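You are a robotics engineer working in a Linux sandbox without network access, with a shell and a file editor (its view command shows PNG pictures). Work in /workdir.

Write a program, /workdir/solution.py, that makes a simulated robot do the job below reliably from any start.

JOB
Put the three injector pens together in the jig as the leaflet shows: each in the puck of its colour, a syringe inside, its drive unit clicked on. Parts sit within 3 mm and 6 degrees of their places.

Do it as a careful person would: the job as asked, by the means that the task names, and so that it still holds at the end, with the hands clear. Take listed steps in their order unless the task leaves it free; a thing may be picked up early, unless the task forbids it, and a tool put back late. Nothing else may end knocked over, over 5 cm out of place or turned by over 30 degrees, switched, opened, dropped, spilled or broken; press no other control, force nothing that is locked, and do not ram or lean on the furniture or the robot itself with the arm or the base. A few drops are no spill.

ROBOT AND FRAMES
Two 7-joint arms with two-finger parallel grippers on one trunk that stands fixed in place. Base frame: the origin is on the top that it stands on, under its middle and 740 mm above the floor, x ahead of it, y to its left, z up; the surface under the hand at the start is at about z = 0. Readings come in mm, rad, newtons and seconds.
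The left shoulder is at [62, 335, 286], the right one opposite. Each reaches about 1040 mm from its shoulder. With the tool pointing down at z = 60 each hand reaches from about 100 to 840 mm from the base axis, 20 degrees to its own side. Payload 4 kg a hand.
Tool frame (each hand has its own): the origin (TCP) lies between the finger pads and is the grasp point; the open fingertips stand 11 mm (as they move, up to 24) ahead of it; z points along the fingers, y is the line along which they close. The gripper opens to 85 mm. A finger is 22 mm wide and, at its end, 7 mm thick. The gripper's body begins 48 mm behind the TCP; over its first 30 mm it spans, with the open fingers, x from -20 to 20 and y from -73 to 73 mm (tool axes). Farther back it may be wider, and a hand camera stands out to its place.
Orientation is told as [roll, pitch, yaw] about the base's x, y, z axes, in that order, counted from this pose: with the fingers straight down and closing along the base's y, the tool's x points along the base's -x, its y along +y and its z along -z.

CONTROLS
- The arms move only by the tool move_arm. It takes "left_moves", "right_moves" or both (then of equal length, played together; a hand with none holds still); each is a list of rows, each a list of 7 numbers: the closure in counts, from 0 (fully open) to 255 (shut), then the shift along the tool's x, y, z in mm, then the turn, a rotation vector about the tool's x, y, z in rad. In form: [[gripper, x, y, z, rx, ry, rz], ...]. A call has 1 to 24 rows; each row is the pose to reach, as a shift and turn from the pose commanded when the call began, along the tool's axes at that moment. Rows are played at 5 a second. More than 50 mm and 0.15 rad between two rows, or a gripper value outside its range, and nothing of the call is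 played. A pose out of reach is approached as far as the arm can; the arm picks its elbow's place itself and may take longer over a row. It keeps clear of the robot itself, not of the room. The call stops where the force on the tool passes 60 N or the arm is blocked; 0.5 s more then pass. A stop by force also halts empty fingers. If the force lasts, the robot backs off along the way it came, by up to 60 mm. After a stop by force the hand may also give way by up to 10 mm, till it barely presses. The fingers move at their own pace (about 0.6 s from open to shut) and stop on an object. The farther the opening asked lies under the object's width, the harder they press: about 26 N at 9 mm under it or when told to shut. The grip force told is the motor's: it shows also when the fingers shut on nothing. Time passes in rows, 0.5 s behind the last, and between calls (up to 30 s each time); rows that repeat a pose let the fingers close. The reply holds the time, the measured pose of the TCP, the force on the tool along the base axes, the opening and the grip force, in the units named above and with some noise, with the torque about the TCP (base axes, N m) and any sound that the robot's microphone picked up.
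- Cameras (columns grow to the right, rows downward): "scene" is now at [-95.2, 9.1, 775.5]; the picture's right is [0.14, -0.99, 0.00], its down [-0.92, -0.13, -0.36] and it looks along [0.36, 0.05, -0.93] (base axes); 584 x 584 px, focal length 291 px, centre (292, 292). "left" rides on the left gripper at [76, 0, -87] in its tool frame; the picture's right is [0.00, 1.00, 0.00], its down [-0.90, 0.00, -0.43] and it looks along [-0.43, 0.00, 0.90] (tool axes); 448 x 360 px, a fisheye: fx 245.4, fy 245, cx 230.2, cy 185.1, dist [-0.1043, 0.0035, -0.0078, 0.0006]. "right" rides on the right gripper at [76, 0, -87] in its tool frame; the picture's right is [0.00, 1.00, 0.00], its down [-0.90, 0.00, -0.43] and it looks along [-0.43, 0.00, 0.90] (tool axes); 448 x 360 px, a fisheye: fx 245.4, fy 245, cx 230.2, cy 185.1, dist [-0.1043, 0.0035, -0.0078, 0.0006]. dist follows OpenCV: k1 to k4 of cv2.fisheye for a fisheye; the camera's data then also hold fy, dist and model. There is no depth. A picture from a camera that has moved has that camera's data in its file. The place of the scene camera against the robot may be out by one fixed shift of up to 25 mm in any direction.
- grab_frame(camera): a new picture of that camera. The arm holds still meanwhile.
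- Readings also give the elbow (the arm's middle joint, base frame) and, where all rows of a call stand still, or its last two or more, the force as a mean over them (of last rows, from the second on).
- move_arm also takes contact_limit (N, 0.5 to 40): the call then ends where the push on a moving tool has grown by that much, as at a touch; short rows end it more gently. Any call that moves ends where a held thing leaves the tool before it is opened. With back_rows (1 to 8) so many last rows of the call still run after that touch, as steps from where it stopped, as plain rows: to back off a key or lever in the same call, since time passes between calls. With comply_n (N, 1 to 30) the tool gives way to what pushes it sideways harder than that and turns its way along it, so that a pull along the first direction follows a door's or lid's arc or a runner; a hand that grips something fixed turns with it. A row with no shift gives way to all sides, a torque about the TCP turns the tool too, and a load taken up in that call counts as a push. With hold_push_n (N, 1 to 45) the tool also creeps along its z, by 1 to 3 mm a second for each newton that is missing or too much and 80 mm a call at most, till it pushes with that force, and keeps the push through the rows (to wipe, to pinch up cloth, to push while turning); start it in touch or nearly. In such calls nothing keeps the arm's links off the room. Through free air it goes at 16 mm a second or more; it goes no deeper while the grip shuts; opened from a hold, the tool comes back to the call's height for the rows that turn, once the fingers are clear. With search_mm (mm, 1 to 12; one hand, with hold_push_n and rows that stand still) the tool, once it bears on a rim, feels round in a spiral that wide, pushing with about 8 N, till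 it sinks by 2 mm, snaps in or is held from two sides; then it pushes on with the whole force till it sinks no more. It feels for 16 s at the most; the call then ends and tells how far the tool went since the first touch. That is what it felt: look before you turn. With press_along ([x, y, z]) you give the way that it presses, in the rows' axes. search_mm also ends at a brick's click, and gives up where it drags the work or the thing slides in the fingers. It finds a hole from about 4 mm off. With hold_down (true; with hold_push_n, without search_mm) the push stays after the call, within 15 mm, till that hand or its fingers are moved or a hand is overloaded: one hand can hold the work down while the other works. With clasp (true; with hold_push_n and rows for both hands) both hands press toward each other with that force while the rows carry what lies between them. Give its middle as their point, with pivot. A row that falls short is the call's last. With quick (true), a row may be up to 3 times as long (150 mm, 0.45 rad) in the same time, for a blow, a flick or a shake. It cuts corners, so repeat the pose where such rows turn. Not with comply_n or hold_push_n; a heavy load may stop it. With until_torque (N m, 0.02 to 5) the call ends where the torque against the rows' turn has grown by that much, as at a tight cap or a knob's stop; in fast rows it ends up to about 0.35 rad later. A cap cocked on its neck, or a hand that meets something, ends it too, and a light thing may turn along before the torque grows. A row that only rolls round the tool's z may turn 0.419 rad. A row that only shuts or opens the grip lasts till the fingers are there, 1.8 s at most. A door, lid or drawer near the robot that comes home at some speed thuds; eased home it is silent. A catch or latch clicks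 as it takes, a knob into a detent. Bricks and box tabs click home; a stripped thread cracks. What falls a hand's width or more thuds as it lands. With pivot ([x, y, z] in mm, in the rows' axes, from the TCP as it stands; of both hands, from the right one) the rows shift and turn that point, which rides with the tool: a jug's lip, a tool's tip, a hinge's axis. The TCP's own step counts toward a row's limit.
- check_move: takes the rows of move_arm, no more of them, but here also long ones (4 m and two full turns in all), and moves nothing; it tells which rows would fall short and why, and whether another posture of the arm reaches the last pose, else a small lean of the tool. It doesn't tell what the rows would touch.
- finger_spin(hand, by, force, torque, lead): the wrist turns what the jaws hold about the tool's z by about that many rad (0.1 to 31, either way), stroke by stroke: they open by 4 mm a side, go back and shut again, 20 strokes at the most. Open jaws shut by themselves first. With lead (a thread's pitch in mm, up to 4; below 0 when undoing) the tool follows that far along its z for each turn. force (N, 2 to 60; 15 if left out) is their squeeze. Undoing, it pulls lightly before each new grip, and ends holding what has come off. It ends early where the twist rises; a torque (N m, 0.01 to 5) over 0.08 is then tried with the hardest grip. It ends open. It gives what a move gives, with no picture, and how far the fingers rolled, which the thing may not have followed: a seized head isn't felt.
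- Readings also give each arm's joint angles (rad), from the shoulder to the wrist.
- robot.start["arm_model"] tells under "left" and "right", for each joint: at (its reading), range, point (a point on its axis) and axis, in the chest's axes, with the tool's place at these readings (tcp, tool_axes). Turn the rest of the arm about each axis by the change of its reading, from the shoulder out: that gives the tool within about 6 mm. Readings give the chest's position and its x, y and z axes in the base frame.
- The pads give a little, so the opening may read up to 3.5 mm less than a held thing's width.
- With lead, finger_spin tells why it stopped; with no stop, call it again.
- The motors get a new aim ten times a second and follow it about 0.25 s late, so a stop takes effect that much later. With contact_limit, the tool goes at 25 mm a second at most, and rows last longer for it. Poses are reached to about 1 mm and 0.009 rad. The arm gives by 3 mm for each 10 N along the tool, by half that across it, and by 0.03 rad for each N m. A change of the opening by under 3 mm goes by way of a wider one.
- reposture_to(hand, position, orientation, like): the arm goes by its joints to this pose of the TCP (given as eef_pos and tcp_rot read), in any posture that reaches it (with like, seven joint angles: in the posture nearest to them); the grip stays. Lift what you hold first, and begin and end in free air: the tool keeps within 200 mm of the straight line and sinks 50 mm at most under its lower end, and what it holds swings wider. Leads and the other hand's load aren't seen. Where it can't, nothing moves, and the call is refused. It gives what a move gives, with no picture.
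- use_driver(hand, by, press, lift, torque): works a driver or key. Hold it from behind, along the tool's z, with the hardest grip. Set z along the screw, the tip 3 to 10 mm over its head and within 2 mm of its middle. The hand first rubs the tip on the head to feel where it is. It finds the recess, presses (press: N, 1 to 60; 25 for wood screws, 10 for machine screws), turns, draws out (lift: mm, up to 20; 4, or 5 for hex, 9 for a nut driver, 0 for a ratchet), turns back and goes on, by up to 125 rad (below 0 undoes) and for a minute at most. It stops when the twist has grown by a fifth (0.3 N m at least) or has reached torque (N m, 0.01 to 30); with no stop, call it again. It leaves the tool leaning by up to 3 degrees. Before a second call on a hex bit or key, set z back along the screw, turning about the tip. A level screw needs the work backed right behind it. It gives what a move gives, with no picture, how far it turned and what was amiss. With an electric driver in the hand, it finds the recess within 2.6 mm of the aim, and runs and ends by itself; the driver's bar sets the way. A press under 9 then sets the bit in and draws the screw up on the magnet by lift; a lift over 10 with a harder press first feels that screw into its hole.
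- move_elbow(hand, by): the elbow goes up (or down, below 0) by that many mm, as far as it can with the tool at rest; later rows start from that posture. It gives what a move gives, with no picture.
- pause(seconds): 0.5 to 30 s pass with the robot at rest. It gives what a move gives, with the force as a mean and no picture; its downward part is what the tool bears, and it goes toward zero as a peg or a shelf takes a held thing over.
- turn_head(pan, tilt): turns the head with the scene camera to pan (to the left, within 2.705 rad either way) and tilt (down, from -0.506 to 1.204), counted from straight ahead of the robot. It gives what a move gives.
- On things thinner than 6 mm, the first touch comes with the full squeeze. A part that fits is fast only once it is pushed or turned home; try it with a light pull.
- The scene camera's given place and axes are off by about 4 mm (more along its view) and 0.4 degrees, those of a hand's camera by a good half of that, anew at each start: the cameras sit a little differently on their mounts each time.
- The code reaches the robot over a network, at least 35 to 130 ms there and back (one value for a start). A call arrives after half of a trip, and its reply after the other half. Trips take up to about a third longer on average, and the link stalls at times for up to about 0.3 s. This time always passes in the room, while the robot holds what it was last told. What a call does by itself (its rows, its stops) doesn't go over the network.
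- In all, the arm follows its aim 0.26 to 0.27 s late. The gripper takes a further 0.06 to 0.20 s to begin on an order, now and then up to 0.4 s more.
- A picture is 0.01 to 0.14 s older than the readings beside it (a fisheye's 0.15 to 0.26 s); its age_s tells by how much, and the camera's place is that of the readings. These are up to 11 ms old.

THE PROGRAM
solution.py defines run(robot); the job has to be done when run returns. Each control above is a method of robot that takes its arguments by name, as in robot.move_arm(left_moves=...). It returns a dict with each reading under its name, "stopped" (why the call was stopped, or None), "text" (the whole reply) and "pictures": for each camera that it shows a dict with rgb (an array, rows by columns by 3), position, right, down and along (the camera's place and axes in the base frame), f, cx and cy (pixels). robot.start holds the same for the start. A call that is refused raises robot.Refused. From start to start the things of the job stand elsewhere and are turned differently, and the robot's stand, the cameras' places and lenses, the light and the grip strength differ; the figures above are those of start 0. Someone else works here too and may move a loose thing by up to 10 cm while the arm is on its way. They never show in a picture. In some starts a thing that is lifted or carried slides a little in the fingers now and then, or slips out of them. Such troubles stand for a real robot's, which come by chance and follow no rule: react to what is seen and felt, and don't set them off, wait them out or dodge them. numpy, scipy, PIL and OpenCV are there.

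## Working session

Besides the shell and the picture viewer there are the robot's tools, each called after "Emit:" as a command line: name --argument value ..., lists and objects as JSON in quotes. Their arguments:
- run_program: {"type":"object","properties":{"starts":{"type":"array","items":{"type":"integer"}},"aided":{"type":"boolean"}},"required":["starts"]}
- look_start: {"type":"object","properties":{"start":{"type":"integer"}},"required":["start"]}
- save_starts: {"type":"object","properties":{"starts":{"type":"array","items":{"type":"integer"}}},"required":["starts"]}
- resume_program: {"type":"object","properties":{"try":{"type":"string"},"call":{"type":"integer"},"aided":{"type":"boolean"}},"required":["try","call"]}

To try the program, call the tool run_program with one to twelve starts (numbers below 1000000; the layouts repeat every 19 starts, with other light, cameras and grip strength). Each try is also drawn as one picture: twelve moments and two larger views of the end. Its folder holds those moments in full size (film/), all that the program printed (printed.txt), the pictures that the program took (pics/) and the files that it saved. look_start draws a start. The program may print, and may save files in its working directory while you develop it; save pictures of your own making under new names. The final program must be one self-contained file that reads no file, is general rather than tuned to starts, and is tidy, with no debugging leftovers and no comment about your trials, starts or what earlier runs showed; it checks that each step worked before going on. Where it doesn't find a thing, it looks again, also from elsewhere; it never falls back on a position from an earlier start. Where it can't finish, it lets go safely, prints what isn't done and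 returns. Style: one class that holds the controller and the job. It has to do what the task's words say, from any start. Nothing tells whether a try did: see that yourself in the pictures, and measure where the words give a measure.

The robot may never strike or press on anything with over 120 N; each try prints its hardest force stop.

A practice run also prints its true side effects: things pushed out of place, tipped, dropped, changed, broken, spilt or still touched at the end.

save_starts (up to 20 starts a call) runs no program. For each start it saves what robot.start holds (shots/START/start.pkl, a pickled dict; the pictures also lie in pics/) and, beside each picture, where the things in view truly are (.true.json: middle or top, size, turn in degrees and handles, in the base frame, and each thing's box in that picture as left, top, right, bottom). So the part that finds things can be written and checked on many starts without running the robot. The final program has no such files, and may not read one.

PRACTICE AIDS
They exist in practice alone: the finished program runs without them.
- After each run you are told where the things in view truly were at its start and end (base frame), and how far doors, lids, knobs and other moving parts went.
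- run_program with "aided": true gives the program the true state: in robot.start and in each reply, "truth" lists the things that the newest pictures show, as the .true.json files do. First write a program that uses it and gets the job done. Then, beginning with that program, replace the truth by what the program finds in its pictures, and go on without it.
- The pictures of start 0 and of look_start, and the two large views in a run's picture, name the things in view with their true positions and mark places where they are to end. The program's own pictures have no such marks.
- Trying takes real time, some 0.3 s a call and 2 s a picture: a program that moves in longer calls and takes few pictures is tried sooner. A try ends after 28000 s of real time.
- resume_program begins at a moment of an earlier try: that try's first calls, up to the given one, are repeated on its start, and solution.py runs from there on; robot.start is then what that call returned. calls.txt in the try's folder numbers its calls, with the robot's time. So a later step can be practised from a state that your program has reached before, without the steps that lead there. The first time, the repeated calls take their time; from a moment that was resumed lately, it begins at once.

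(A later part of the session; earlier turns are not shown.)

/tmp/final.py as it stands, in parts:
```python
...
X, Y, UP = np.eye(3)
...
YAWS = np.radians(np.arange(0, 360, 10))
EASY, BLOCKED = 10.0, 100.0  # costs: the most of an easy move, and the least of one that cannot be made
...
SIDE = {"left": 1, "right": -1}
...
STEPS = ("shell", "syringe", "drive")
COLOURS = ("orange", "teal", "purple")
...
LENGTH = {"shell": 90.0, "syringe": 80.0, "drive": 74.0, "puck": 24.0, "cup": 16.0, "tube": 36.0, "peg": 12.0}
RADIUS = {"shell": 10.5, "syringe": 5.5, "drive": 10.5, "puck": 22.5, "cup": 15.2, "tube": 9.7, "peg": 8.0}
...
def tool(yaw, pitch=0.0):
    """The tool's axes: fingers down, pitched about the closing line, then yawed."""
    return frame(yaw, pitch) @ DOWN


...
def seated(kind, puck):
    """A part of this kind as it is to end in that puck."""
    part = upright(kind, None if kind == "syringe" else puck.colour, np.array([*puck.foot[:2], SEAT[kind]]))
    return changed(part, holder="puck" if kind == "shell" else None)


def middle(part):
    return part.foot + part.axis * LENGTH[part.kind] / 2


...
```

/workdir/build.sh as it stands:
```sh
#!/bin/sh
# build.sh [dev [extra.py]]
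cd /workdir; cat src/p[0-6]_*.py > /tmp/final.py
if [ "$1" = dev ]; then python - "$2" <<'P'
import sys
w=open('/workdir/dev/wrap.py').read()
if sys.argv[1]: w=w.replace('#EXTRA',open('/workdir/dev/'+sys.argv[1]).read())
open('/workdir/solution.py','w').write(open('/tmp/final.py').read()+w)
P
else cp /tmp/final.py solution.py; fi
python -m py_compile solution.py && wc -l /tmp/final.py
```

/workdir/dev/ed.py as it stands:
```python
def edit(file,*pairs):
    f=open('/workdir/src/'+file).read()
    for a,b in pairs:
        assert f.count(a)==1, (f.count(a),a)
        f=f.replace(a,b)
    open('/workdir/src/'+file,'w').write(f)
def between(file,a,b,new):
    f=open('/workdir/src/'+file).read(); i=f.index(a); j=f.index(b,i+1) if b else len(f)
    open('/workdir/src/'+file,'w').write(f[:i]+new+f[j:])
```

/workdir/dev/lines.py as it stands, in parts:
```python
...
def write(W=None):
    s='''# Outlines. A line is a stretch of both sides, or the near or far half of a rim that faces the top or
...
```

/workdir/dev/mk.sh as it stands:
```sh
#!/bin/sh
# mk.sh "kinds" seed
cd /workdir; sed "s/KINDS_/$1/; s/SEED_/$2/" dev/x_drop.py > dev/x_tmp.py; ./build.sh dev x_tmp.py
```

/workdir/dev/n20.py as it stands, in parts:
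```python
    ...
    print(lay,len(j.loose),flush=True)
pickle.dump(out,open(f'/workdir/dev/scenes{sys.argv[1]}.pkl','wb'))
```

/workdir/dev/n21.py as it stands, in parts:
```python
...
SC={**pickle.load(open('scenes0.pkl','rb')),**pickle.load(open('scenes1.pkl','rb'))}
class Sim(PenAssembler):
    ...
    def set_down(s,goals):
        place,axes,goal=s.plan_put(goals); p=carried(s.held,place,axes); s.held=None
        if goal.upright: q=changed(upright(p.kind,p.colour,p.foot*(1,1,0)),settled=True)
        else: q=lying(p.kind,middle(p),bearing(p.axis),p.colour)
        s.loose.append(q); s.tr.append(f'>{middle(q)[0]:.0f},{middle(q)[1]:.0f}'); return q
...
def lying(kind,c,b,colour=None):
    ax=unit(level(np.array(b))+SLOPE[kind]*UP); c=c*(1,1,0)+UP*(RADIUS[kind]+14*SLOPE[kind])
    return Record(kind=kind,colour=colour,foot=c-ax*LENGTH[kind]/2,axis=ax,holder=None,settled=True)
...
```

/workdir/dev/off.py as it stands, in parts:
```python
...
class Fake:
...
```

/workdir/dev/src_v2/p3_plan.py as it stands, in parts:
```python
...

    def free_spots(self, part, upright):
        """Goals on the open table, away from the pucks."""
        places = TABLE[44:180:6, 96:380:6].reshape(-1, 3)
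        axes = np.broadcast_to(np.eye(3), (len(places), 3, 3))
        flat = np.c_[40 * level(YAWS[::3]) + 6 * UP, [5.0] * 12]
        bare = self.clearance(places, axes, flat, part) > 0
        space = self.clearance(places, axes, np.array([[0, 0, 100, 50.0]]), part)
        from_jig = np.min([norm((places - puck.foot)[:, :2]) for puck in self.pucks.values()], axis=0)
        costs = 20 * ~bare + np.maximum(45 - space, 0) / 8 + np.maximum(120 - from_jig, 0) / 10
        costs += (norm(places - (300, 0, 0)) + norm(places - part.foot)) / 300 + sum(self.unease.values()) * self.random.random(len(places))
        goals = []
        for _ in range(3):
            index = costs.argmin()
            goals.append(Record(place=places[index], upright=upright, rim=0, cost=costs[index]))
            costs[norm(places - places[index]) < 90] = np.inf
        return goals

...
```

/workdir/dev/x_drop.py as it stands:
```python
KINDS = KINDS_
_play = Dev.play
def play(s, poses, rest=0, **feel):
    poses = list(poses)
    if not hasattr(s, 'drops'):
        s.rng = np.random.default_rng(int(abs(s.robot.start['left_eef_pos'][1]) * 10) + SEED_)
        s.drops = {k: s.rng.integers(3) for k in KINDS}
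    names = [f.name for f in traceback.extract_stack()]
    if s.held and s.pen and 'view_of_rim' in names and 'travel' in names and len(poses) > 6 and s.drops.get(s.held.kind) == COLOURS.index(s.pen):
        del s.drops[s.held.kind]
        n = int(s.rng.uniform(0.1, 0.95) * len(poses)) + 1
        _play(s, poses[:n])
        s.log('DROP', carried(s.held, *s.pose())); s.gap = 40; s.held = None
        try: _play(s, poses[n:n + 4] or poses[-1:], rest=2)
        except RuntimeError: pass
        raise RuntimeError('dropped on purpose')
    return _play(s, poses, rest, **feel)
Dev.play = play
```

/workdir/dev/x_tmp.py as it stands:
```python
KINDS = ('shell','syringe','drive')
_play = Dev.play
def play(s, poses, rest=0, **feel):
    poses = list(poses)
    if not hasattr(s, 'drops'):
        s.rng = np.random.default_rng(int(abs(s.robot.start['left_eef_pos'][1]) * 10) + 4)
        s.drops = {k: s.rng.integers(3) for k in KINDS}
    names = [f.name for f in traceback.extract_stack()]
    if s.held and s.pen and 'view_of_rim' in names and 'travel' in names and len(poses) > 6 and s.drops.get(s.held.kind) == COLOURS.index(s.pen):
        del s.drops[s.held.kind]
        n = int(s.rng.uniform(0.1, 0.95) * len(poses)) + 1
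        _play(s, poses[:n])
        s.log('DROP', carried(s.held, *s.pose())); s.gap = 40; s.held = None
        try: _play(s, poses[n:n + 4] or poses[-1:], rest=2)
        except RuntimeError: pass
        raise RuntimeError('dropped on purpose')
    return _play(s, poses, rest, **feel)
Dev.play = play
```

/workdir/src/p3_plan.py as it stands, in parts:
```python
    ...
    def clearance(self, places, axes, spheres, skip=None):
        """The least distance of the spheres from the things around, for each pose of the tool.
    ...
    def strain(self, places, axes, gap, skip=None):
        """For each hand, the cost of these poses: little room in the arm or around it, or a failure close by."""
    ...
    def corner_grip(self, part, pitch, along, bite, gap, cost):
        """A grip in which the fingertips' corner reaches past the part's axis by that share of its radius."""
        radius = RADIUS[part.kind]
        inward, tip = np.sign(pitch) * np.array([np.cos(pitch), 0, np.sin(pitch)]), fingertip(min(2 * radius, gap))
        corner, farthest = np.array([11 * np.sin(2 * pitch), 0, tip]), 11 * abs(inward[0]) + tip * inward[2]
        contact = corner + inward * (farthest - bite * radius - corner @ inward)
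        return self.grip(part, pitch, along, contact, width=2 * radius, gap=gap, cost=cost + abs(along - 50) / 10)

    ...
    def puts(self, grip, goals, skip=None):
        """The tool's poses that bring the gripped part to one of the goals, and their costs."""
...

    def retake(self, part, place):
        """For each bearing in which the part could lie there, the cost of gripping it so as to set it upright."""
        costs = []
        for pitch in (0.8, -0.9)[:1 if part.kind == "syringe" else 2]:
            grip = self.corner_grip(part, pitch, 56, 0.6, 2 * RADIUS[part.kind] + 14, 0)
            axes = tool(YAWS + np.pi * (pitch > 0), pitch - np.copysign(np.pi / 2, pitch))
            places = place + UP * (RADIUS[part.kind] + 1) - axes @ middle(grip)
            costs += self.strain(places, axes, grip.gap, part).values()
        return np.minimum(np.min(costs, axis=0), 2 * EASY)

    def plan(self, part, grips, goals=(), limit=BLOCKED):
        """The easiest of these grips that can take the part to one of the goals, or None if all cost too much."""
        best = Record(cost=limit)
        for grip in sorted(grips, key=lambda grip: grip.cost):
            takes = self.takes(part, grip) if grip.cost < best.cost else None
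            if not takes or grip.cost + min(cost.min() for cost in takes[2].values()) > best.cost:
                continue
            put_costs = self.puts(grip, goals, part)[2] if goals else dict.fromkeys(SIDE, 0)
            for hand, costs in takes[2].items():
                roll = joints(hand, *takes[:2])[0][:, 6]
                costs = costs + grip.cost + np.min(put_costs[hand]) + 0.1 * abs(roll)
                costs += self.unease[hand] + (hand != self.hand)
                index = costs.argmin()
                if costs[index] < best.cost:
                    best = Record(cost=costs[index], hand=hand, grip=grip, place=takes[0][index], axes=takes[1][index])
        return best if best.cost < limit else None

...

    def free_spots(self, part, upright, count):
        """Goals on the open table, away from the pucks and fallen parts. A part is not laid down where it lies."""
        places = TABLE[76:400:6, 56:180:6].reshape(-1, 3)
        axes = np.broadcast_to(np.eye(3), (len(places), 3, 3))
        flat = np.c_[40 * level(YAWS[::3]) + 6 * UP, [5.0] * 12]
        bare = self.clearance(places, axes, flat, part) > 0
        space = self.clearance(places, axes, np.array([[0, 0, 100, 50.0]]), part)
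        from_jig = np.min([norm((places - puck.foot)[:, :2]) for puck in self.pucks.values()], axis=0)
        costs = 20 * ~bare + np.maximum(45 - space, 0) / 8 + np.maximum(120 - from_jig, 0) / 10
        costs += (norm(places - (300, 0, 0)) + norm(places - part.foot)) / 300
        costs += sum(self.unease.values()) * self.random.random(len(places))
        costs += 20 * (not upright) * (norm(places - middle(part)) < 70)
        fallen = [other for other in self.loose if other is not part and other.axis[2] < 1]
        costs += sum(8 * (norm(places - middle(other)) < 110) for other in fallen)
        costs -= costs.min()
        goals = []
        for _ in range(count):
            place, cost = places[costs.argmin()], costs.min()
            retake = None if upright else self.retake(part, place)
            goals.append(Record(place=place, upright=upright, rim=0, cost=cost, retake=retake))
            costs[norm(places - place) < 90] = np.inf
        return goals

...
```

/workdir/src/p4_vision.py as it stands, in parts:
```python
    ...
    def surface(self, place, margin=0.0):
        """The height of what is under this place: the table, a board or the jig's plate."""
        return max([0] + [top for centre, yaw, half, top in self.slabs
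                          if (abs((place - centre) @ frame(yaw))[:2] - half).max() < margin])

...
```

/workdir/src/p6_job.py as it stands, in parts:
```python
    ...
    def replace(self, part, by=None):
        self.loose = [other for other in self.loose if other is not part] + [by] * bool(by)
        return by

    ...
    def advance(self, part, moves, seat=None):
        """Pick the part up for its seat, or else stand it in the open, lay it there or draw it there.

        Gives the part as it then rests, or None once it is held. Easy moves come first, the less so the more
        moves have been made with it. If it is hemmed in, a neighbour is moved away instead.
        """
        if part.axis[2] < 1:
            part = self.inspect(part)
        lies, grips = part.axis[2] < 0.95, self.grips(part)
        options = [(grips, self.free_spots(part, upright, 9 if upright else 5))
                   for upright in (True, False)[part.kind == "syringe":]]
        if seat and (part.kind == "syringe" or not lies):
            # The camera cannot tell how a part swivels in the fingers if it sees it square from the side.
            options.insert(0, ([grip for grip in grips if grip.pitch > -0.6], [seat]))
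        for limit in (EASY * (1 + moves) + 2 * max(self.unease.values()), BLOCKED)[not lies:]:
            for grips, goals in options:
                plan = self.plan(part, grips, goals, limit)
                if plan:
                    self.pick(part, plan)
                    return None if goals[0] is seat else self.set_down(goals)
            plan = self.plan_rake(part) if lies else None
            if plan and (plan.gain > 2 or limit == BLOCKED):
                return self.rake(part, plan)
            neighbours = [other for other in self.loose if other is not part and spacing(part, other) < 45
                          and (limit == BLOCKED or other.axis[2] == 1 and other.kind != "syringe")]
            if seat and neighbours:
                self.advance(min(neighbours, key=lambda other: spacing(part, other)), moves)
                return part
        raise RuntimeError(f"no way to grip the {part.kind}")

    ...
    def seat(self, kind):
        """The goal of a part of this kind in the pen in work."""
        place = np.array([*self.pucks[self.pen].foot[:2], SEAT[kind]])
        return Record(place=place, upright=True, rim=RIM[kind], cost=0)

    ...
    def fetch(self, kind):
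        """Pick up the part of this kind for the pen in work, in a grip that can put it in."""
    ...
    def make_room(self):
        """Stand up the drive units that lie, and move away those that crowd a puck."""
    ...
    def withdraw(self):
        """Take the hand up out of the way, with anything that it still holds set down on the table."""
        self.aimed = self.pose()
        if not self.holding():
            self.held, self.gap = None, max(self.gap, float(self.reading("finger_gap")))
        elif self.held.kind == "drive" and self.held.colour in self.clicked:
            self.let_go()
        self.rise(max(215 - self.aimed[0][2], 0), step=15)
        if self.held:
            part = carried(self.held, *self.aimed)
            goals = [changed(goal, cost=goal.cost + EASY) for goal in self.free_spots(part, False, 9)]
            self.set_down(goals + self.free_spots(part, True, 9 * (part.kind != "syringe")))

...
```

```bash
cd /workdir && cat > /tmp/e.py <<'P'
import sys; sys.path.insert(0,'/workdir/dev')
from ed import *
between('p3_plan.py','    def retake(','    def plan(','''    def retake(self, part, place):
        """For each bearing in which the part could lie there, the cost of gripping it so as to set it upright.

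        A syringe cannot stand, so the hand that grips it must also reach its seat in that grip.
        """
        costs, seats = [], [self.seat(part.kind)] if part.kind == "syringe" else []
        for pitch in np.radians((42, 52 if seats else -52)):
            grip = self.corner_grip(part, pitch, 50, 0.6, 2 * RADIUS[part.kind] + 14, 0)
            axes = tool(YAWS + np.pi * (pitch > 0), pitch - np.copysign(np.pi / 2, pitch))
            places = place + UP * (RADIUS[part.kind] + 1) - axes @ middle(grip)
            onward = self.puts(grip, seats, part)[2] if seats else dict.fromkeys(SIDE, 0)
            costs += [cost + np.min(onward[hand]) for hand, cost in self.strain(places, axes, grip.gap, part).items()]
        return np.minimum(np.min(costs, axis=0), 2 * EASY)

''')
edit('p3_plan.py',("def free_spots(self, part, upright, count):","def free_spots(self, part, upright):"),("for _ in range(count):","for _ in range(10):"))
edit('p6_job.py',("""        options = [(grips, self.free_spots(part, upright, 9 if upright else 5))
                   for upright in (True, False)[part.kind == "syringe":]]
""","""        options = [(grips, self.free_spots(part, upright)) for upright in (True, False)[part.kind == "syringe":]]
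"""),
("self.free_spots(part, False, 9)]","self.free_spots(part, False)]"),
("""self.set_down(goals + self.free_spots(part, True, 9 * (part.kind != "syringe")))""","""self.set_down(goals if part.kind == "syringe" else goals + self.free_spots(part, True))"""))
P
python /tmp/e.py; cd dev; export OMP_NUM_THREADS=1; timeout 550 python n21.py 0 8 > /tmp/a0.txt & timeout 550 python n21.py 1 8 > /tmp/a1.txt; wait; cat /tmp/a0.txt /tmp/a1.txt | wc -l;  cat /tmp/a0.txt /tmp/a1.txt | grep -o 'OK [0-9]*' | sort | uniq -c; cat /tmp/a0.txt /tmp/a1.txt | grep -v 'OK [12] ' | cut -c1-200
```

```text
152
     57 OK 1
     88 OK 2
      7 OK 3
0 o [271.  -1.] [104. 265.] OK 3 | rake r90c7 >385,155 r52c4 7s
6 t [271.  49.] [388. 355.] OK 3 | rake l70c6 >160,-100 r42c4 8s
16 o [ 269. -151.] [515. 118.] OK 3 | rake r70c5 >340,35 l42c7 14s
5 p [221.  -0.] [366. -89.] OK 3 | rake r-90c7 >340,125 l42c5 11s
11 o [220. -49.] [ 98. -32.] OK 3 | rake l90c8 >325,-190 r52c6 10s
13 o [221. -99.] [123. 291.] OK 3 | rake l-130c8 >355,230 l42c5 10s
13 t [221. -99.] [122. 297.] OK 3 | rake r-70c6 >310,320 l42c5 10s
```

```bash
cd /workdir/dev; python - <<'P'
s=open('n21.py').read(); i=s.index('N=int(')
open('simp.py','w').write(s[:i])
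P
cat > n22.py <<'P'
from simp import *
N=int(sys.argv[2]); seed=int(sys.argv[3])
for lay,sc in sorted(SC.items())[int(sys.argv[1])::2]:
    rng=np.random.default_rng(lay+seed)
    for n in range(N):
        kind=STEPS[n%3]
        r=Fake(); r.start=sc['state']; j=Sim(r)
        for k in ('leaflet','wall','slabs','holders','pucks','loose'): setattr(j,k,copy.deepcopy(sc[k]))
        j.tr=[]; j.make_room(); j.tr=[]
        ci=rng.integers(3); j.pen=COLOURS[ci]
        for k in STEPS:
            for i,c in enumerate(COLOURS):
                if (STEPS.index(k),i)<=(STEPS.index(kind),ci):
                    src=min([p for p in j.loose if p.kind==k and p.colour in (None,c)],key=lambda p:p.foot[0]); j.replace(src)
                    if (k,c)!=(kind,j.pen): j.fitted[k,c]=seated(k,j.pucks[c])
        goal=j.pucks[j.pen].foot
        while True:
            u=rng.random(); c=src.foot*(1-u)+goal*u+rng.normal(0,70,3)
            p=lying(kind,c,rng.uniform(0,6.28),src.colour); R=RADIUS[kind]
            under={j.surface(p.foot+a*p.axis) for a in np.linspace(8,LENGTH[kind]-8,5)}
            if len(under)>1 or c[0]<70: continue
            p.foot=p.foot+UP*max(under)
            sp=np.c_[p.foot+np.outer(np.linspace(R,LENGTH[kind]-R,12),p.axis),[R]*12]; sp[:,2]=max(under)+R+0.5
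            if j.clearance(np.zeros((1,3)),np.eye(3)[None],sp)[0]>0: break
        j.loose.append(p); j.hand=('left','right')[rng.integers(2)]; t=time.time(); c0=middle(p)
        for att in range(4):
            j.unease[j.hand]+=1.0
            try: j.fetch(kind); ok='OK'; break
            except RuntimeError as e: ok=str(e); j.tr.append('!'+ok[:12].replace(' ','_')); j.held=None
        print(lay,kind,j.pen[0],goal[:2].round(),c0.round(),p.axis[:2].round(1),ok,sum(x[0] in 'lr' for x in j.tr),'|',*j.tr,'%.0fs'%(time.time()-t),flush=True)
P
export OMP_NUM_THREADS=1; timeout 1700 python n22.py 0 15 100 > /tmp/a0.txt & timeout 1700 python n22.py 1 15 100 > /tmp/a1.txt; wait; cat /tmp/a0.txt /tmp/a1.txt | wc -l;  cat /tmp/a0.txt /tmp/a1.txt | grep -o 'OK [0-9]*' | sort | uniq -c; cat /tmp/a0.txt /tmp/a1.txt | grep -E '!|OK [5-9]|OK 1[0-9]' | cut -c1-260
```

```text
Still running in the background as job /tmp/bash_jobs.1000/3ba77e107c5a (pid 5492).
```

```bash
cat /tmp/a0.txt /tmp/a1.txt | wc -l;  cat /tmp/a0.txt /tmp/a1.txt | grep -o 'OK [0-9]*' | sort | uniq -c; cat /tmp/a0.txt /tmp/a1.txt | grep -E '!|OK [5-9]|OK 1[0-9]' | cut -c1-260
```

```text
155
     20 OK 1
     73 OK 2
     59 OK 3
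      3 OK 4
```

```bash
cat /tmp/bash_jobs.1000/3ba77e107c5a/stdout /tmp/bash_jobs.1000/3ba77e107c5a/stderr; cat /tmp/a0.txt /tmp/a1.txt | grep 'OK 4' | cut -c1-200; cat /tmp/a0.txt /tmp/a1.txt | awk '{t=$NF; sub("s","",t); if (t+0>25) print}' | cut -c1-200
```

```text
233
     25 OK 1
    112 OK 2
     90 OK 3
      6 OK 4
2 drive p [ 319. -186.] [ 346. -253.   10.] [1.  0.2] OK 4 | rake l-110c7 >190,-100 r52c7 >370,290 l-15c2 36s
4 shell p [321. -85.] [319. -46.  20.] [-1.   0.3] OK 4 | rake l-90c3 >400,-175 l-52c3 >415,-190 l0c0 27s
4 shell o [321.  85.] [231. 167.  22.] [-0.7  0.7] OK 4 | rake r-130c3 >400,-175 l52c6 >445,-190 r0c1 33s
16 shell p [ 269. -236.] [276. 169.  22.] [ 0.1 -1. ] OK 4 | rake r-70c3 >325,305 r52c2 >310,320 r-15c2 22s
11 drive p [ 219. -134.] [ 158. -159.   10.] [0. 1.] OK 4 | rake l-110c4 >415,230 r52c6 >445,245 l0c1 16s
11 shell o [220.  36.] [253. 259.  22.] [0.9 0.4] OK 4 | r0c1 >280,140 l70c12 >415,245 l42c6 >400,-400 r0c3 21s
0 drive o [271.  84.] [203. -25.  10.] [-0.4 -0.9] OK 3 | r-110c5 >370,155 r-52c5 >430,-310 r0c0 32s
2 shell o [319. -16.] [175. 112.  10.] [-0.1  1. ] OK 3 | l-130c4 >460,275 r-52c6 >190,65 r0c1 26s
2 drive p [ 319. -186.] [ 346. -253.   10.] [1.  0.2] OK 4 | rake l-110c7 >190,-100 r52c7 >370,290 l-15c2 36s
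4 shell p [321. -85.] [319. -46.  20.] [-1.   0.3] OK 4 | rake l-90c3 >400,-175 l-52c3 >415,-190 l0c0 27s
4 shell o [321.  85.] [231. 167.  22.] [-0.7  0.7] OK 4 | rake r-130c3 >400,-175 l52c6 >445,-190 r0c1 33s
9 drive p [321. -86.] [ 141. -188.   10.] [-0.9  0.3] OK 3 | l-110c4 >160,-115 r52c8 >205,155 r0c1 35s
```

```bash
cd /workdir && dev/mk.sh "('syringe',)" 5 && awk 'length>120 {print FILENAME": "FNR": "length": "$0}' src/*.py; cp -r src dev/src_v8
```

```text
1601 /tmp/final.py
```

Emit:
run_program --starts '[220,221,222,223,224,225,226,227,228,233,236,239]' --aided true

```text
start 220: the program ran to its end; ended at 856 s after 427 calls; force stops 0; side effects: none; picture: runs/033_start220/film.png
truly, at the start (base frame, mm): orange pen shell middle [255.0, 221.0, 57.0], turned 105.0 degrees; filled pen syringe middle [303.0, 307.0, 52.0], turned 105.0 degrees; teal pen shell middle [187.0, 203.0, 57.0], turned 105.0 degrees; filled pen syringe middle [236.0, 289.0, 52.0], turned 105.0 degrees; purple pen shell middle [322.0, 240.0, 57.0], turned 105.0 degrees; filled pen syringe middle [168.0, 270.0, 52.0], turned 105.0 degrees; orange drive unit middle [222.0, -11.0, 47.0], turned 100.0 degrees; teal drive unit middle [270.0, -348.0, 37.0], turned 10.0 degrees; purple drive unit middle [297.0, -80.0, 37.0], turned 162.0 degrees; leaflet middle [473.0, -78.0, 133.0], turned -89.0 degrees; shell board middle [245.0, 255.0, 24.0], turned -75.0 degrees; drive unit board middle [250.0, -280.0, 12.0], turned -90.0 degrees
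truly, at the end (base frame, mm): orange pen shell middle [220.0, 35.0, 55.0], turned 87.0 degrees; teal pen shell middle [221.0, -50.0, 55.0], turned 76.0 degrees; purple pen shell middle [220.0, -135.0, 55.0], turned 176.0 degrees; orange drive unit middle [220.0, 35.0, 125.0], turned 61.0 degrees; teal drive unit middle [221.0, -50.0, 125.0], turned 9.0 degrees; purple drive unit middle [220.0, -135.0, 125.0], turned 142.0 degrees; test vial middle [190.0, 815.0, 39.0], turned 90.0 degrees; spacer sleeve middle [210.0, -845.0, 35.0], turned 90.0 degrees; spacer sleeve middle [155.0, -845.0, 35.0], turned 90.0 degrees; spacer sleeve middle [210.0, -905.0, 35.0], turned 90.0 degrees; drive unit board middle [250.0, -280.0, 12.0], turned -90.0 degrees
Mishap: dropped on purpose
All three pens are assembled.

start 221: the program ran to its end; ended at 699 s after 372 calls; force stops 0; side effects: none; picture: runs/033_start221/film.png
truly, at the start (base frame, mm): orange pen shell middle [251.0, 211.0, 57.0], turned 105.0 degrees; filled pen syringe middle [301.0, 296.0, 52.0], turned 105.0 degrees; teal pen shell middle [183.0, 193.0, 57.0], turned 105.0 degrees; filled pen syringe middle [233.0, 279.0, 52.0], turned 105.0 degrees; purple pen shell middle [318.0, 229.0, 57.0], turned 105.0 degrees; filled pen syringe middle [165.0, 261.0, 52.0], turned 105.0 degrees; orange drive unit middle [185.0, -144.0, 37.0], turned 77.0 degrees; teal drive unit middle [340.0, 27.0, 47.0], turned 71.0 degrees; purple drive unit middle [190.0, -253.0, 37.0], turned 84.0 degrees; leaflet middle [562.0, 85.0, 133.0], turned -86.0 degrees; drive unit board middle [350.0, -230.0, 12.0], turned -90.0 degrees; shell board middle [242.0, 245.0, 24.0], turned -75.0 degrees
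truly, at the end (base frame, mm): orange pen shell middle [320.0, 85.0, 55.0], turned 84.0 degrees; teal pen shell middle [321.0, 0.0, 55.0], turned 67.0 degrees; purple pen shell middle [320.0, -85.0, 55.0], turned 74.0 degrees; orange drive unit middle [320.0, 85.0, 125.0], turned 116.0 degrees; teal drive unit middle [321.0, 0.0, 125.0], turned 71.0 degrees; purple drive unit middle [320.0, -85.0, 125.0], turned 101.0 degrees; test vial middle [355.0, 803.0, 39.0], turned 90.0 degrees; test vial middle [420.0, 803.0, 39.0], turned 90.0 degrees; spacer sleeve middle [310.0, -795.0, 35.0], turned 90.0 degrees; test vial middle [290.0, 803.0, 39.0], turned 90.0 degrees; spacer sleeve middle [255.0, -795.0, 35.0], turned 90.0 degrees; spacer sleeve middle [310.0, -855.0, 35.0], turned 90.0 degrees; test vial middle [355.0, 865.0, 39.0], turned 90.0 degrees; test vial middle [420.0, 865.0, 39.0], turned 90.0 degrees; spacer sleeve middle [255.0, -855.0, 35.0], turned 90.0 degrees; spacer board middle [200.0, -825.0, 16.0], turned -90.0 degrees
Mishap: dropped on purpose
Mishap: stopped in row 1 (left hand): the held thing left the tool; the commanded pose is now the measured one
All three pens are assembled.

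start 222: the program ran to its end; ended at 517 s after 251 calls; force stops 0; side effects: sp syringe2 is still touched; picture: runs/033_start222/film.png
truly, at the start (base frame, mm): orange pen shell middle [177.0, 122.0, 57.0], turned 82.0 degrees; filled pen syringe middle [257.0, 181.0, 52.0], turned 82.0 degrees; teal pen shell middle [108.0, 132.0, 57.0], turned 82.0 degrees; filled pen syringe middle [187.0, 191.0, 52.0], turned 82.0 degrees; purple pen shell middle [247.0, 111.0, 57.0], turned 82.0 degrees; filled pen syringe middle [118.0, 201.0, 52.0], turned 82.0 degrees; orange drive unit middle [372.0, -392.0, 37.0], turned 21.0 degrees; teal drive unit middle [289.0, -7.0, 37.0], turned -155.0 degrees; purple drive unit middle [167.0, -192.0, 37.0], turned 54.0 degrees; leaflet middle [470.0, -87.0, 133.0], turned -90.0 degrees; drive unit board middle [250.0, -330.0, 12.0], turned -90.0 degrees; shell board middle [182.0, 156.0, 24.0], turned -98.0 degrees
truly, at the end (base frame, mm): orange pen shell middle [221.0, -15.0, 55.0], turned 61.0 degrees; filled pen syringe middle [258.0, 181.0, 52.0], turned 82.0 degrees; teal pen shell middle [220.0, -100.0, 55.0], turned 79.0 degrees; filled pen syringe middle [189.0, 191.0, 52.0], turned 82.0 degrees; purple pen shell middle [220.0, -185.0, 55.0], turned 62.0 degrees; filled pen syringe middle [129.0, 89.0, 194.0], turned 172.0 degrees; orange drive unit middle [372.0, -392.0, 37.0], turned 21.0 degrees; teal drive unit middle [289.0, -7.0, 37.0], turned -155.0 degrees; purple drive unit middle [325.0, -144.0, 37.0], turned 61.0 degrees; shell board middle [183.0, 156.0, 24.0], turned -98.0 degrees; leaflet middle [470.0, -87.0, 133.0], turned -90.0 degrees
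Mishap: dropped on purpose
Mishap: no way to put the syringe down
Mishap: no way to put the syringe down
Mishap: no way to put the syringe down
Mishap: no way to put the syringe down
Mishap: no way to put the syringe down
Mishap: no way to put the syringe down
Mishap: no way to put the syringe down
Mishap: no way to put the syringe down
Mishap: no way to put the syringe down
Mishap: no way to put the syringe down
Mishap: no way to put the syringe down
Mishap: no way to put the syringe down
Mishap: no way to put the syringe down
Mishap: no way to put the syringe down
Mishap: no way to put the syringe down
Mishap: no way to put the syringe down
Mishap: no way to put the syringe down
Mishap: no way to put the syringe down
Mishap: no way to put the syringe down
Mishap: no way to put the syringe down
Mishap: no way to put the syringe down
Mishap: no way to put the syringe down
Mishap: no way to put the syringe down
Mishap: no way to put the syringe down
Mishap: no way to put the syringe down
Mishap: no way to put the syringe down
Mishap: no way to put the syringe down
Mishap: no way to put the syringe down
Mishap: no way to put the syringe down
Mishap: no way to put the syringe down
Mishap: no way to put the syringe down
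Mishap: no way to put the syringe down
Mishap: no way to put the syringe down
Mishap: no way to put the syringe down
Mishap: no way to put the syringe down
Mishap: no way to put the syringe down
Mishap: no way to put the syringe down
Mishap: no way to put the syringe down
Mishap: no way to put the syringe down
Mishap: no way to put the syringe down
Not fitted: orange syringe, teal syringe, purple syringe, orange drive, teal drive, purple drive

start 223: the program ran to its end; ended at 746 s after 371 calls; force stops 0; side effects: none; picture: runs/033_start223/film.png
truly, at the start (base frame, mm): orange pen shell middle [336.0, 185.0, 57.0], turned 92.0 degrees; filled pen syringe middle [403.0, 257.0, 52.0], turned 92.0 degrees; teal pen shell middle [266.0, 183.0, 57.0], turned 92.0 degrees; filled pen syringe middle [333.0, 255.0, 52.0], turned 92.0 degrees; purple pen shell middle [406.0, 187.0, 57.0], turned 92.0 degrees; filled pen syringe middle [263.0, 253.0, 52.0], turned 92.0 degrees; orange drive unit middle [273.0, -185.0, 37.0], turned 106.0 degrees; teal drive unit middle [355.0, -362.0, 49.0], turned 4.0 degrees; purple drive unit middle [358.0, -211.0, 37.0], turned 5.0 degrees; leaflet middle [595.0, -120.0, 133.0], turned -91.0 degrees; shell board middle [335.0, 220.0, 24.0], turned -88.0 degrees; drive unit board middle [322.0, -316.0, 12.0], turned -112.0 degrees
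truly, at the end (base frame, mm): orange pen shell middle [370.0, 35.0, 55.0], turned 62.0 degrees; filled pen syringe middle [370.0, -135.0, 62.0], turned 38.0 degrees; teal pen shell middle [370.0, -49.0, 55.0], turned 62.0 degrees; filled pen syringe middle [370.0, -49.0, 62.0], turned 83.0 degrees; purple pen shell middle [370.0, -134.0, 55.0], turned 42.0 degrees; orange drive unit middle [370.0, 35.0, 125.0], turned 135.0 degrees; teal drive unit middle [370.0, -49.0, 125.0], turned 64.0 degrees; purple drive unit middle [370.0, -134.0, 125.0], turned 16.0 degrees; test vial middle [405.0, 753.0, 39.0], turned 90.0 degrees; test vial middle [340.0, 753.0, 39.0], turned 90.0 degrees; test vial middle [470.0, 753.0, 39.0], turned 90.0 degrees; test vial middle [405.0, 815.0, 39.0], turned 90.0 degrees; test vial middle [340.0, 815.0, 39.0], turned 90.0 degrees; test vial middle [470.0, 815.0, 39.0], turned 90.0 degrees; spacer sleeve middle [360.0, -845.0, 35.0], turned 90.0 degrees; spacer sleeve middle [305.0, -845.0, 35.0], turned 90.0 degrees
Mishap: dropped on purpose
All three pens are assembled.

start 224: the program ran to its end; ended at 556 s after 297 calls; force stops 0; side effects: none; picture: runs/033_start224/film.png
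truly, at the start (base frame, mm): orange pen shell middle [268.0, 239.0, 57.0], turned 103.0 degrees; filled pen syringe middle [320.0, 323.0, 52.0], turned 103.0 degrees; teal pen shell middle [200.0, 223.0, 57.0], turned 103.0 degrees; filled pen syringe middle [252.0, 307.0, 52.0], turned 103.0 degrees; purple pen shell middle [336.0, 255.0, 57.0], turned 103.0 degrees; filled pen syringe middle [184.0, 291.0, 52.0], turned 103.0 degrees; orange drive unit middle [144.0, -278.0, 37.0], turned 156.0 degrees; teal drive unit middle [329.0, 49.0, 37.0], turned -28.0 degrees; purple drive unit middle [336.0, -151.0, 37.0], turned 36.0 degrees; leaflet middle [522.0, -28.0, 133.0], turned -89.0 degrees; shell board middle [260.0, 273.0, 24.0], turned -77.0 degrees; drive unit board middle [300.0, -230.0, 12.0], turned -90.0 degrees
truly, at the end (base frame, mm): orange pen shell middle [270.0, 85.0, 55.0], turned 83.0 degrees; teal pen shell middle [270.0, 0.0, 55.0], turned 72.0 degrees; purple pen shell middle [270.0, -85.0, 55.0], turned 138.0 degrees; orange drive unit middle [270.0, 85.0, 125.0], turned 156.0 degrees; teal drive unit middle [270.0, 0.0, 125.0], turned -39.0 degrees; purple drive unit middle [270.0, -85.0, 125.0], turned 47.0 degrees; test vial middle [370.0, 803.0, 39.0], turned 90.0 degrees; test vial middle [305.0, 803.0, 39.0], turned 90.0 degrees; spacer sleeve middle [260.0, -795.0, 35.0], turned 90.0 degrees; spacer sleeve middle [205.0, -795.0, 35.0], turned 90.0 degrees; test vial middle [370.0, 865.0, 39.0], turned 90.0 degrees; spacer sleeve middle [260.0, -855.0, 35.0], turned 90.0 degrees; spacer sleeve middle [205.0, -855.0, 35.0], turned 90.0 degrees; spacer board middle [150.0, -825.0, 16.0], turned -90.0 degrees; shell board middle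 [260.0, 273.0, 24.0], turned -77.0 degrees
Mishap: dropped on purpose
All three pens are assembled.

start 225: the program ran to its end; ended at 792 s after 402 calls; force stops 0; side effects: none; picture: runs/033_start225/film.png
truly, at the start (base frame, mm): orange pen shell middle [280.0, 99.0, 57.0], turned 117.0 degrees; filled pen syringe middle [310.0, 193.0, 52.0], turned 117.0 degrees; teal pen shell middle [218.0, 66.0, 57.0], turned 117.0 degrees; filled pen syringe middle [248.0, 161.0, 52.0], turned 117.0 degrees; purple pen shell middle [342.0, 131.0, 57.0], turned 117.0 degrees; filled pen syringe middle [185.0, 129.0, 52.0], turned 117.0 degrees; orange drive unit middle [355.0, -150.0, 37.0], turned 71.0 degrees; teal drive unit middle [168.0, -447.0, 37.0], turned 53.0 degrees; purple drive unit middle [283.0, -110.0, 47.0], turned 108.0 degrees; leaflet middle [524.0, -133.0, 133.0], turned -89.0 degrees; shell board middle [264.0, 130.0, 24.0], turned -63.0 degrees; drive unit board middle [300.0, -380.0, 12.0], turned -90.0 degrees
truly, at the end (base frame, mm): orange pen shell middle [270.0, -65.0, 55.0], turned 97.0 degrees; teal pen shell middle [270.0, -150.0, 55.0], turned 118.0 degrees; purple pen shell middle [270.0, -235.0, 55.0], turned 89.0 degrees; orange drive unit middle [270.0, -65.0, 125.0], turned 61.0 degrees; teal drive unit middle [270.0, -150.0, 125.0], turned 162.0 degrees; purple drive unit middle [270.0, -235.0, 125.0], turned 99.0 degrees; test vial middle [370.0, 653.0, 39.0], turned 90.0 degrees; test vial middle [305.0, 653.0, 39.0], turned 90.0 degrees; test vial middle [370.0, 715.0, 39.0], turned 90.0 degrees; test vial middle [240.0, 653.0, 39.0], turned 90.0 degrees; drive unit board middle [300.0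, -380.0, 12.0], turned -90.0 degrees
Mishap: dropped on purpose
All three pens are assembled.

start 226: the program ran to its end; ended at 510 s after 251 calls; force stops 0; side effects: sp syringe1 is still touched; picture: runs/033_start226/film.png
truly, at the start (base frame, mm): orange pen shell middle [284.0, 251.0, 57.0], turned 76.0 degrees; filled pen syringe middle [370.0, 301.0, 52.0], turned 76.0 degrees; teal pen shell middle [217.0, 268.0, 57.0], turned 76.0 degrees; filled pen syringe middle [302.0, 318.0, 52.0], turned 76.0 degrees; purple pen shell middle [352.0, 233.0, 57.0], turned 76.0 degrees; filled pen syringe middle [234.0, 336.0, 52.0], turned 76.0 degrees; orange drive unit middle [371.0, -161.0, 37.0], turned 16.0 degrees; teal drive unit middle [417.0, 81.0, 37.0], turned 131.0 degrees; purple drive unit middle [322.0, -313.0, 37.0], turned -41.0 degrees; leaflet middle [578.0, -76.0, 133.0], turned -88.0 degrees; shell board middle [293.0, 284.0, 24.0], turned -104.0 degrees; drive unit board middle [350.0, -230.0, 12.0], turned -90.0 degrees
truly, at the end (base frame, mm): orange pen shell middle [320.0, 85.0, 55.0], turned 39.0 degrees; filled pen syringe middle [370.0, 300.0, 52.0], turned 76.0 degrees; teal pen shell middle [320.0, 0.0, 55.0], turned 46.0 degrees; filled pen syringe middle [329.0, 136.0, 192.0], turned 131.0 degrees; purple pen shell middle [320.0, -85.0, 55.0], turned 57.0 degrees; filled pen syringe middle [320.0, 85.0, 62.0], turned 74.0 degrees; orange drive unit middle [371.0, -161.0, 37.0], turned 16.0 degrees; teal drive unit middle [417.0, 81.0, 37.0], turned 131.0 degrees; purple drive unit middle [322.0, -313.0, 37.0], turned -41.0 degrees; shell board middle [293.0, 284.0, 24.0], turned -104.0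 degrees; spacer sleeve middle [310.0, -795.0, 35.0], turned 90.0 degrees; leaflet middle [578.0, -76.0, 133.0], turned -88.0 degrees; spacer sleeve middle [255.0, -795.0, 35.0], turned 90.0 degrees; spacer sleeve middle [310.0, -855.0, 35.0], turned 90.0 degrees; spacer sleeve middle [255.0, -855.0, 35.0], turned 90.0 degrees; spacer board middle [200.0, -825.0, 16.0], turned -90.0 degrees
Mishap: dropped on purpose
Mishap: no way to put the syringe down
Mishap: no way to put the syringe down
Mishap: no way to put the syringe down
Mishap: no way to put the syringe down
Mishap: no way to put the syringe down
Mishap: no way to put the syringe down
Mishap: no way to put the syringe down
Mishap: no way to put the syringe down
Mishap: no way to put the syringe down
Mishap: no way to put the syringe down
Mishap: no way to put the syringe down
Mishap: no way to put the syringe down
Mishap: no way to put the syringe down
Mishap: no way to put the syringe down
Mishap: no way to put the syringe down
Mishap: no way to put the syringe down
Mishap: no way to put the syringe down
Mishap: no way to put the syringe down
Mishap: no way to put the syringe down
Mishap: no way to put the syringe down
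Mishap: no way to put the syringe down
Mishap: no way to put the syringe down
Mishap: no way to put the syringe down
Mishap: no way to put the syringe down
Mishap: no way to put the syringe down
Mishap: no way to put the syringe down
Mishap: no way to put the syringe down
Mishap: no way to put the syringe down
Mishap: no way to put the syringe down
Mishap: no way to put the syringe down
Mishap: no way to put the syringe down
Mishap: no way to put the syringe down
Mishap: no way to put the syringe down
Mishap: no way to put the syringe down
Mishap: no way to put the syringe down
Mishap: no way to put the syringe down
Mishap: no way to put the syringe down
Mishap: no way to put the syringe down
Mishap: no way to put the syringe down
Mishap: no way to put the syringe down
Not fitted: teal syringe, purple syringe, orange drive, teal drive, purple drive

start 227: the program ran to its end; ended at 619 s after 345 calls; force stops 0; side effects: none; picture: runs/033_start227/film.png
truly, at the start (base frame, mm): orange pen shell middle [248.0, 185.0, 57.0], turned 91.0 degrees; filled pen syringe middle [317.0, 255.0, 52.0], turned 91.0 degrees; teal pen shell middle [178.0, 184.0, 57.0], turned 91.0 degrees; filled pen syringe middle [247.0, 255.0, 52.0], turned 91.0 degrees; purple pen shell middle [318.0, 185.0, 57.0], turned 91.0 degrees; filled pen syringe middle [177.0, 254.0, 52.0], turned 91.0 degrees; orange drive unit middle [246.0, -93.0, 47.0], turned 30.0 degrees; teal drive unit middle [242.0, -9.0, 47.0], turned -73.0 degrees; purple drive unit middle [378.0, -136.0, 37.0], turned 142.0 degrees; leaflet middle [525.0, 10.0, 133.0], turned -89.0 degrees; drive unit board middle [300.0, -280.0, 12.0], turned -90.0 degrees; shell board middle [247.0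, 220.0, 24.0], turned -89.0 degrees
truly, at the end (base frame, mm): orange pen shell middle [270.0, 35.0, 55.0], turned 70.0 degrees; teal pen shell middle [270.0, -50.0, 55.0], turned 60.0 degrees; purple pen shell middle [270.0, -135.0, 55.0], turned 51.0 degrees; orange drive unit middle [270.0, 35.0, 125.0], turned 61.0 degrees; teal drive unit middle [270.0, -50.0, 125.0], turned -62.0 degrees; purple drive unit middle [270.0, -135.0, 125.0], turned 142.0 degrees; test vial middle [370.0, 753.0, 39.0], turned 90.0 degrees; test vial middle [240.0, 815.0, 39.0], turned 90.0 degrees; spacer sleeve middle [260.0, -845.0, 35.0], turned 90.0 degrees; spacer sleeve middle [205.0, -845.0, 35.0], turned 90.0 degrees; spacer sleeve middle [260.0, -905.0, 35.0], turned 90.0 degrees; drive unit board middle [300.0, -280.0, 12.0], turned -90.0 degrees; spacer sleeve middle [205.0, -905.0, 35.0], turned 90.0 degrees
Mishap: dropped on purpose
All three pens are assembled.

start 228: the program ran to its end; ended at 971 s after 472 calls; force stops 0; side effects: none; picture: runs/033_start228/film.png
truly, at the start (base frame, mm): orange pen shell middle [286.0, 232.0, 57.0], turned 111.0 degrees; filled pen syringe middle [326.0, 322.0, 52.0], turned 111.0 degrees; teal pen shell middle [221.0, 206.0, 57.0], turned 111.0 degrees; filled pen syringe middle [261.0, 297.0, 52.0], turned 111.0 degrees; purple pen shell middle [352.0, 257.0, 57.0], turned 111.0 degrees; filled pen syringe middle [196.0, 271.0, 52.0], turned 111.0 degrees; orange drive unit middle [151.0, -21.0, 37.0], turned 106.0 degrees; teal drive unit middle [251.0, -147.0, 37.0], turned 139.0 degrees; purple drive unit middle [302.0, -98.0, 47.0], turned 151.0 degrees; leaflet middle [530.0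, -5.0, 133.0], turned -92.0 degrees; shell board middle [274.0, 264.0, 24.0], turned -69.0 degrees; drive unit board middle [300.0, -230.0, 12.0], turned -90.0 degrees
truly, at the end (base frame, mm): orange pen shell middle [270.0, 85.0, 55.0], turned 69.0 degrees; teal pen shell middle [270.0, 0.0, 55.0], turned 81.0 degrees; purple pen shell middle [270.0, -85.0, 55.0], turned 151.0 degrees; orange drive unit middle [270.0, 85.0, 125.0], turned 126.0 degrees; teal drive unit middle [270.0, 0.0, 125.0], turned 142.0 degrees; purple drive unit middle [270.0, -85.0, 125.0], turned 133.0 degrees; test vial middle [370.0, 803.0, 39.0], turned 90.0 degrees; spacer sleeve middle [260.0, -795.0, 35.0], turned 90.0 degrees; test vial middle [240.0, 803.0, 39.0], turned 90.0 degrees; spacer sleeve middle [205.0, -795.0, 35.0], turned 90.0 degrees; test vial middle [305.0, 865.0, 39.0], turned 90.0 degrees; spacer sleeve middle [260.0, -855.0, 35.0], turned 90.0 degrees; test vial middle [240.0, 865.0, 39.0], turned 90.0 degrees; spacer sleeve middle [205.0, -855.0, 35.0], turned 90.0 degrees; spacer board middle [150.0, -825.0, 16.0], turned -90.0 degrees; shell board middle [274.0, 264.0, 24.0], turned -69.0 degrees
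Mishap: dropped on purpose
Mishap: the syringe is not where it seemed to be
All three pens are assembled.

start 233: the program ran to its end; ended at 533 s after 230 calls; force stops 0; side effects: sp syringe2 is still touched; picture: runs/033_start233/film.png
truly, at the start (base frame, mm): orange pen shell middle [237.0, 208.0, 57.0], turned 97.0 degrees; filled pen syringe middle [298.0, 286.0, 52.0], turned 97.0 degrees; teal pen shell middle [168.0, 200.0, 57.0], turned 97.0 degrees; filled pen syringe middle [229.0, 277.0, 52.0], turned 97.0 degrees; purple pen shell middle [307.0, 216.0, 57.0], turned 97.0 degrees; filled pen syringe middle [159.0, 269.0, 52.0], turned 97.0 degrees; orange drive unit middle [304.0, -180.0, 49.0], turned -132.0 degrees; teal drive unit middle [307.0, -96.0, 37.0], turned -50.0 degrees; purple drive unit middle [350.0, -4.0, 37.0], turned -180.0 degrees; leaflet middle [484.0, 0.0, 133.0], turned -90.0 degrees; drive unit board middle [219.0, -196.0, 12.0], turned -90.0 degrees; shell board middle [233.0, 243.0, 24.0], turned -83.0 degrees
truly, at the end (base frame, mm): orange pen shell middle [220.0, 85.0, 55.0], turned 77.0 degrees; filled pen syringe middle [299.0, 285.0, 52.0], turned 96.0 degrees; teal pen shell middle [220.0, 1.0, 55.0], turned 70.0 degrees; filled pen syringe middle [229.0, 277.0, 52.0], turned 96.0 degrees; purple pen shell middle [220.0, -85.0, 55.0], turned 120.0 degrees; filled pen syringe middle [202.0, 152.0, 198.0], turned 9.0 degrees; orange drive unit middle [304.0, -180.0, 49.0], turned -132.0 degrees; teal drive unit middle [307.0, -96.0, 37.0], turned -50.0 degrees; purple drive unit middle [350.0, -4.0, 37.0], turned -180.0 degrees; shell board middle [233.0, 242.0, 24.0],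 turned -84.0 degrees; leaflet middle [484.0, 0.0, 133.0], turned -90.0 degrees; test vial middle [190.0, 803.0, 39.0], turned 90.0 degrees; drive unit board middle [219.0, -196.0, 12.0], turned -90.0 degrees; test vial middle [190.0, 865.0, 39.0], turned 90.0 degrees
Mishap: dropped on purpose
Mishap: no way to put the syringe down
Mishap: no way to put the syringe down
Mishap: no way to put the syringe down
Mishap: no way to put the syringe down
Mishap: no way to put the syringe down
Mishap: no way to put the syringe down
Mishap: no way to put the syringe down
Mishap: no way to put the syringe down
Mishap: no way to put the syringe down
Mishap: no way to put the syringe down
Mishap: no way to put the syringe down
Mishap: no way to put the syringe down
Mishap: no way to put the syringe down
Mishap: no way to put the syringe down
Mishap: no way to put the syringe down
Mishap: no way to put the syringe down
Mishap: no way to put the syringe down
Mishap: no way to put the syringe down
Mishap: no way to put the syringe down
Mishap: no way to put the syringe down
Mishap: no way to put the syringe down
Mishap: no way to put the syringe down
Mishap: no way to put the syringe down
Mishap: no way to put the syringe down
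Mishap: no way to put the syringe down
Mishap: no way to put the syringe down
Mishap: no way to put the syringe down
Mishap: no way to put the syringe down
Mishap: no way to put the syringe down
Mishap: no way to put the syringe down
Mishap: no way to put the syringe down
Mishap: no way to put the syringe down
Mishap: no way to put the syringe down
Mishap: no way to put the syringe down
Mishap: no way to put the syringe down
Mishap: no way to put the syringe down
Mishap: no way to put the syringe down
Mishap: no way to put the syringe down
Mishap: no way to put the syringe down
Mishap: no way to put the syringe down
Not fitted: orange syringe, teal syringe, purple syringe, orange drive, teal drive, purple drive

start 236: the program ran to its end; ended at 722 s after 366 calls; force stops 0; side effects: none; picture: runs/033_start236/film.png
truly, at the start (base frame, mm): orange pen shell middle [303.0, 218.0, 57.0], turned 120.0 degrees; filled pen syringe middle [328.0, 314.0, 52.0], turned 120.0 degrees; teal pen shell middle [242.0, 183.0, 57.0], turned 120.0 degrees; filled pen syringe middle [268.0, 279.0, 52.0], turned 120.0 degrees; purple pen shell middle [363.0, 253.0, 57.0], turned 120.0 degrees; filled pen syringe middle [207.0, 244.0, 52.0], turned 120.0 degrees; orange drive unit middle [265.0, -216.0, 37.0], turned 52.0 degrees; teal drive unit middle [402.0, 54.0, 37.0], turned 76.0 degrees; purple drive unit middle [323.0, -254.0, 10.0], turned -8.0 degrees; leaflet middle [529.0, -50.0, 133.0], turned -90.0 degrees; shell board middle [285.0, 248.0, 24.0], turned -60.0 degrees; drive unit board middle [288.0, -327.0, 12.0], turned -98.0 degrees
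truly, at the end (base frame, mm): orange pen shell middle [270.0, 35.0, 55.0], turned 71.0 degrees; teal pen shell middle [270.0, -50.0, 55.0], turned 89.0 degrees; purple pen shell middle [270.0, -135.0, 55.0], turned 51.0 degrees; orange drive unit middle [270.0, 35.0, 125.0], turned 73.0 degrees; teal drive unit middle [270.0, -50.0, 125.0], turned 56.0 degrees; purple drive unit middle [270.0, -135.0, 125.0], turned 99.0 degrees; spacer sleeve middle [260.0, -845.0, 35.0], turned 90.0 degrees; drive unit board middle [288.0, -327.0, 12.0], turned -98.0 degrees; spacer sleeve middle [205.0, -845.0, 35.0], turned 90.0 degrees; spacer sleeve middle [260.0, -905.0, 35.0], turned 90.0 degrees; spacer sleeve middle [205.0, -905.0, 35.0], turned 90.0 degrees
Mishap: dropped on purpose
All three pens are assembled.

start 239: the program ran to its end; ended at 647 s after 344 calls; force stops 0; side effects: none; picture: runs/033_start239/film.png
truly, at the start (base frame, mm): orange pen shell middle [255.0, 221.0, 57.0], turned 105.0 degrees; filled pen syringe middle [303.0, 307.0, 52.0], turned 105.0 degrees; teal pen shell middle [187.0, 203.0, 57.0], turned 105.0 degrees; filled pen syringe middle [236.0, 289.0, 52.0], turned 105.0 degrees; purple pen shell middle [322.0, 240.0, 57.0], turned 105.0 degrees; filled pen syringe middle [168.0, 270.0, 52.0], turned 105.0 degrees; orange drive unit middle [222.0, -11.0, 47.0], turned 100.0 degrees; teal drive unit middle [270.0, -348.0, 37.0], turned 10.0 degrees; purple drive unit middle [297.0, -80.0, 37.0], turned 162.0 degrees; leaflet middle [473.0, -78.0, 133.0], turned -89.0 degrees; shell board middle [245.0, 255.0, 24.0], turned -75.0 degrees; test vial middle [320.0, 753.0, 39.0], turned 90.0 degrees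; drive unit board middle [250.0, -280.0, 12.0], turned -90.0 degrees; test vial middle [255.0, 753.0, 39.0], turned 90.0 degrees
truly, at the end (base frame, mm): orange pen shell middle [220.0, 35.0, 55.0], turned 85.0 degrees; filled pen syringe middle [220.0, -135.0, 62.0], turned -156.0 degrees; teal pen shell middle [220.0, -50.0, 55.0], turned 75.0 degrees; purple pen shell middle [220.0, -134.0, 55.0], turned 174.0 degrees; filled pen syringe middle [221.0, 35.0, 62.0], turned 89.0 degrees; orange drive unit middle [220.0, 35.0, 125.0], turned 133.0 degrees; teal drive unit middle [219.0, -50.0, 125.0], turned 90.0 degrees; purple drive unit middle [220.0, -134.0, 125.0], turned 172.0 degrees; test vial middle [320.0, 753.0, 39.0], turned 90.0 degrees; test vial middle [255.0, 753.0, 39.0], turned 90.0 degrees; test vial middle [320.0, 815.0, 39.0], turned 90.0 degrees; test vial middle [190.0, 753.0, 39.0], turned 90.0 degrees; test vial middle [255.0, 815.0, 39.0], turned 90.0 degrees; test vial middle [190.0, 815.0, 39.0], turned 90.0 degrees; spacer sleeve middle [210.0, -845.0, 35.0], turned 90.0 degrees; spacer sleeve middle [155.0, -845.0, 35.0], turned 90.0 degrees
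Mishap: dropped on purpose
All three pens are assembled.
```

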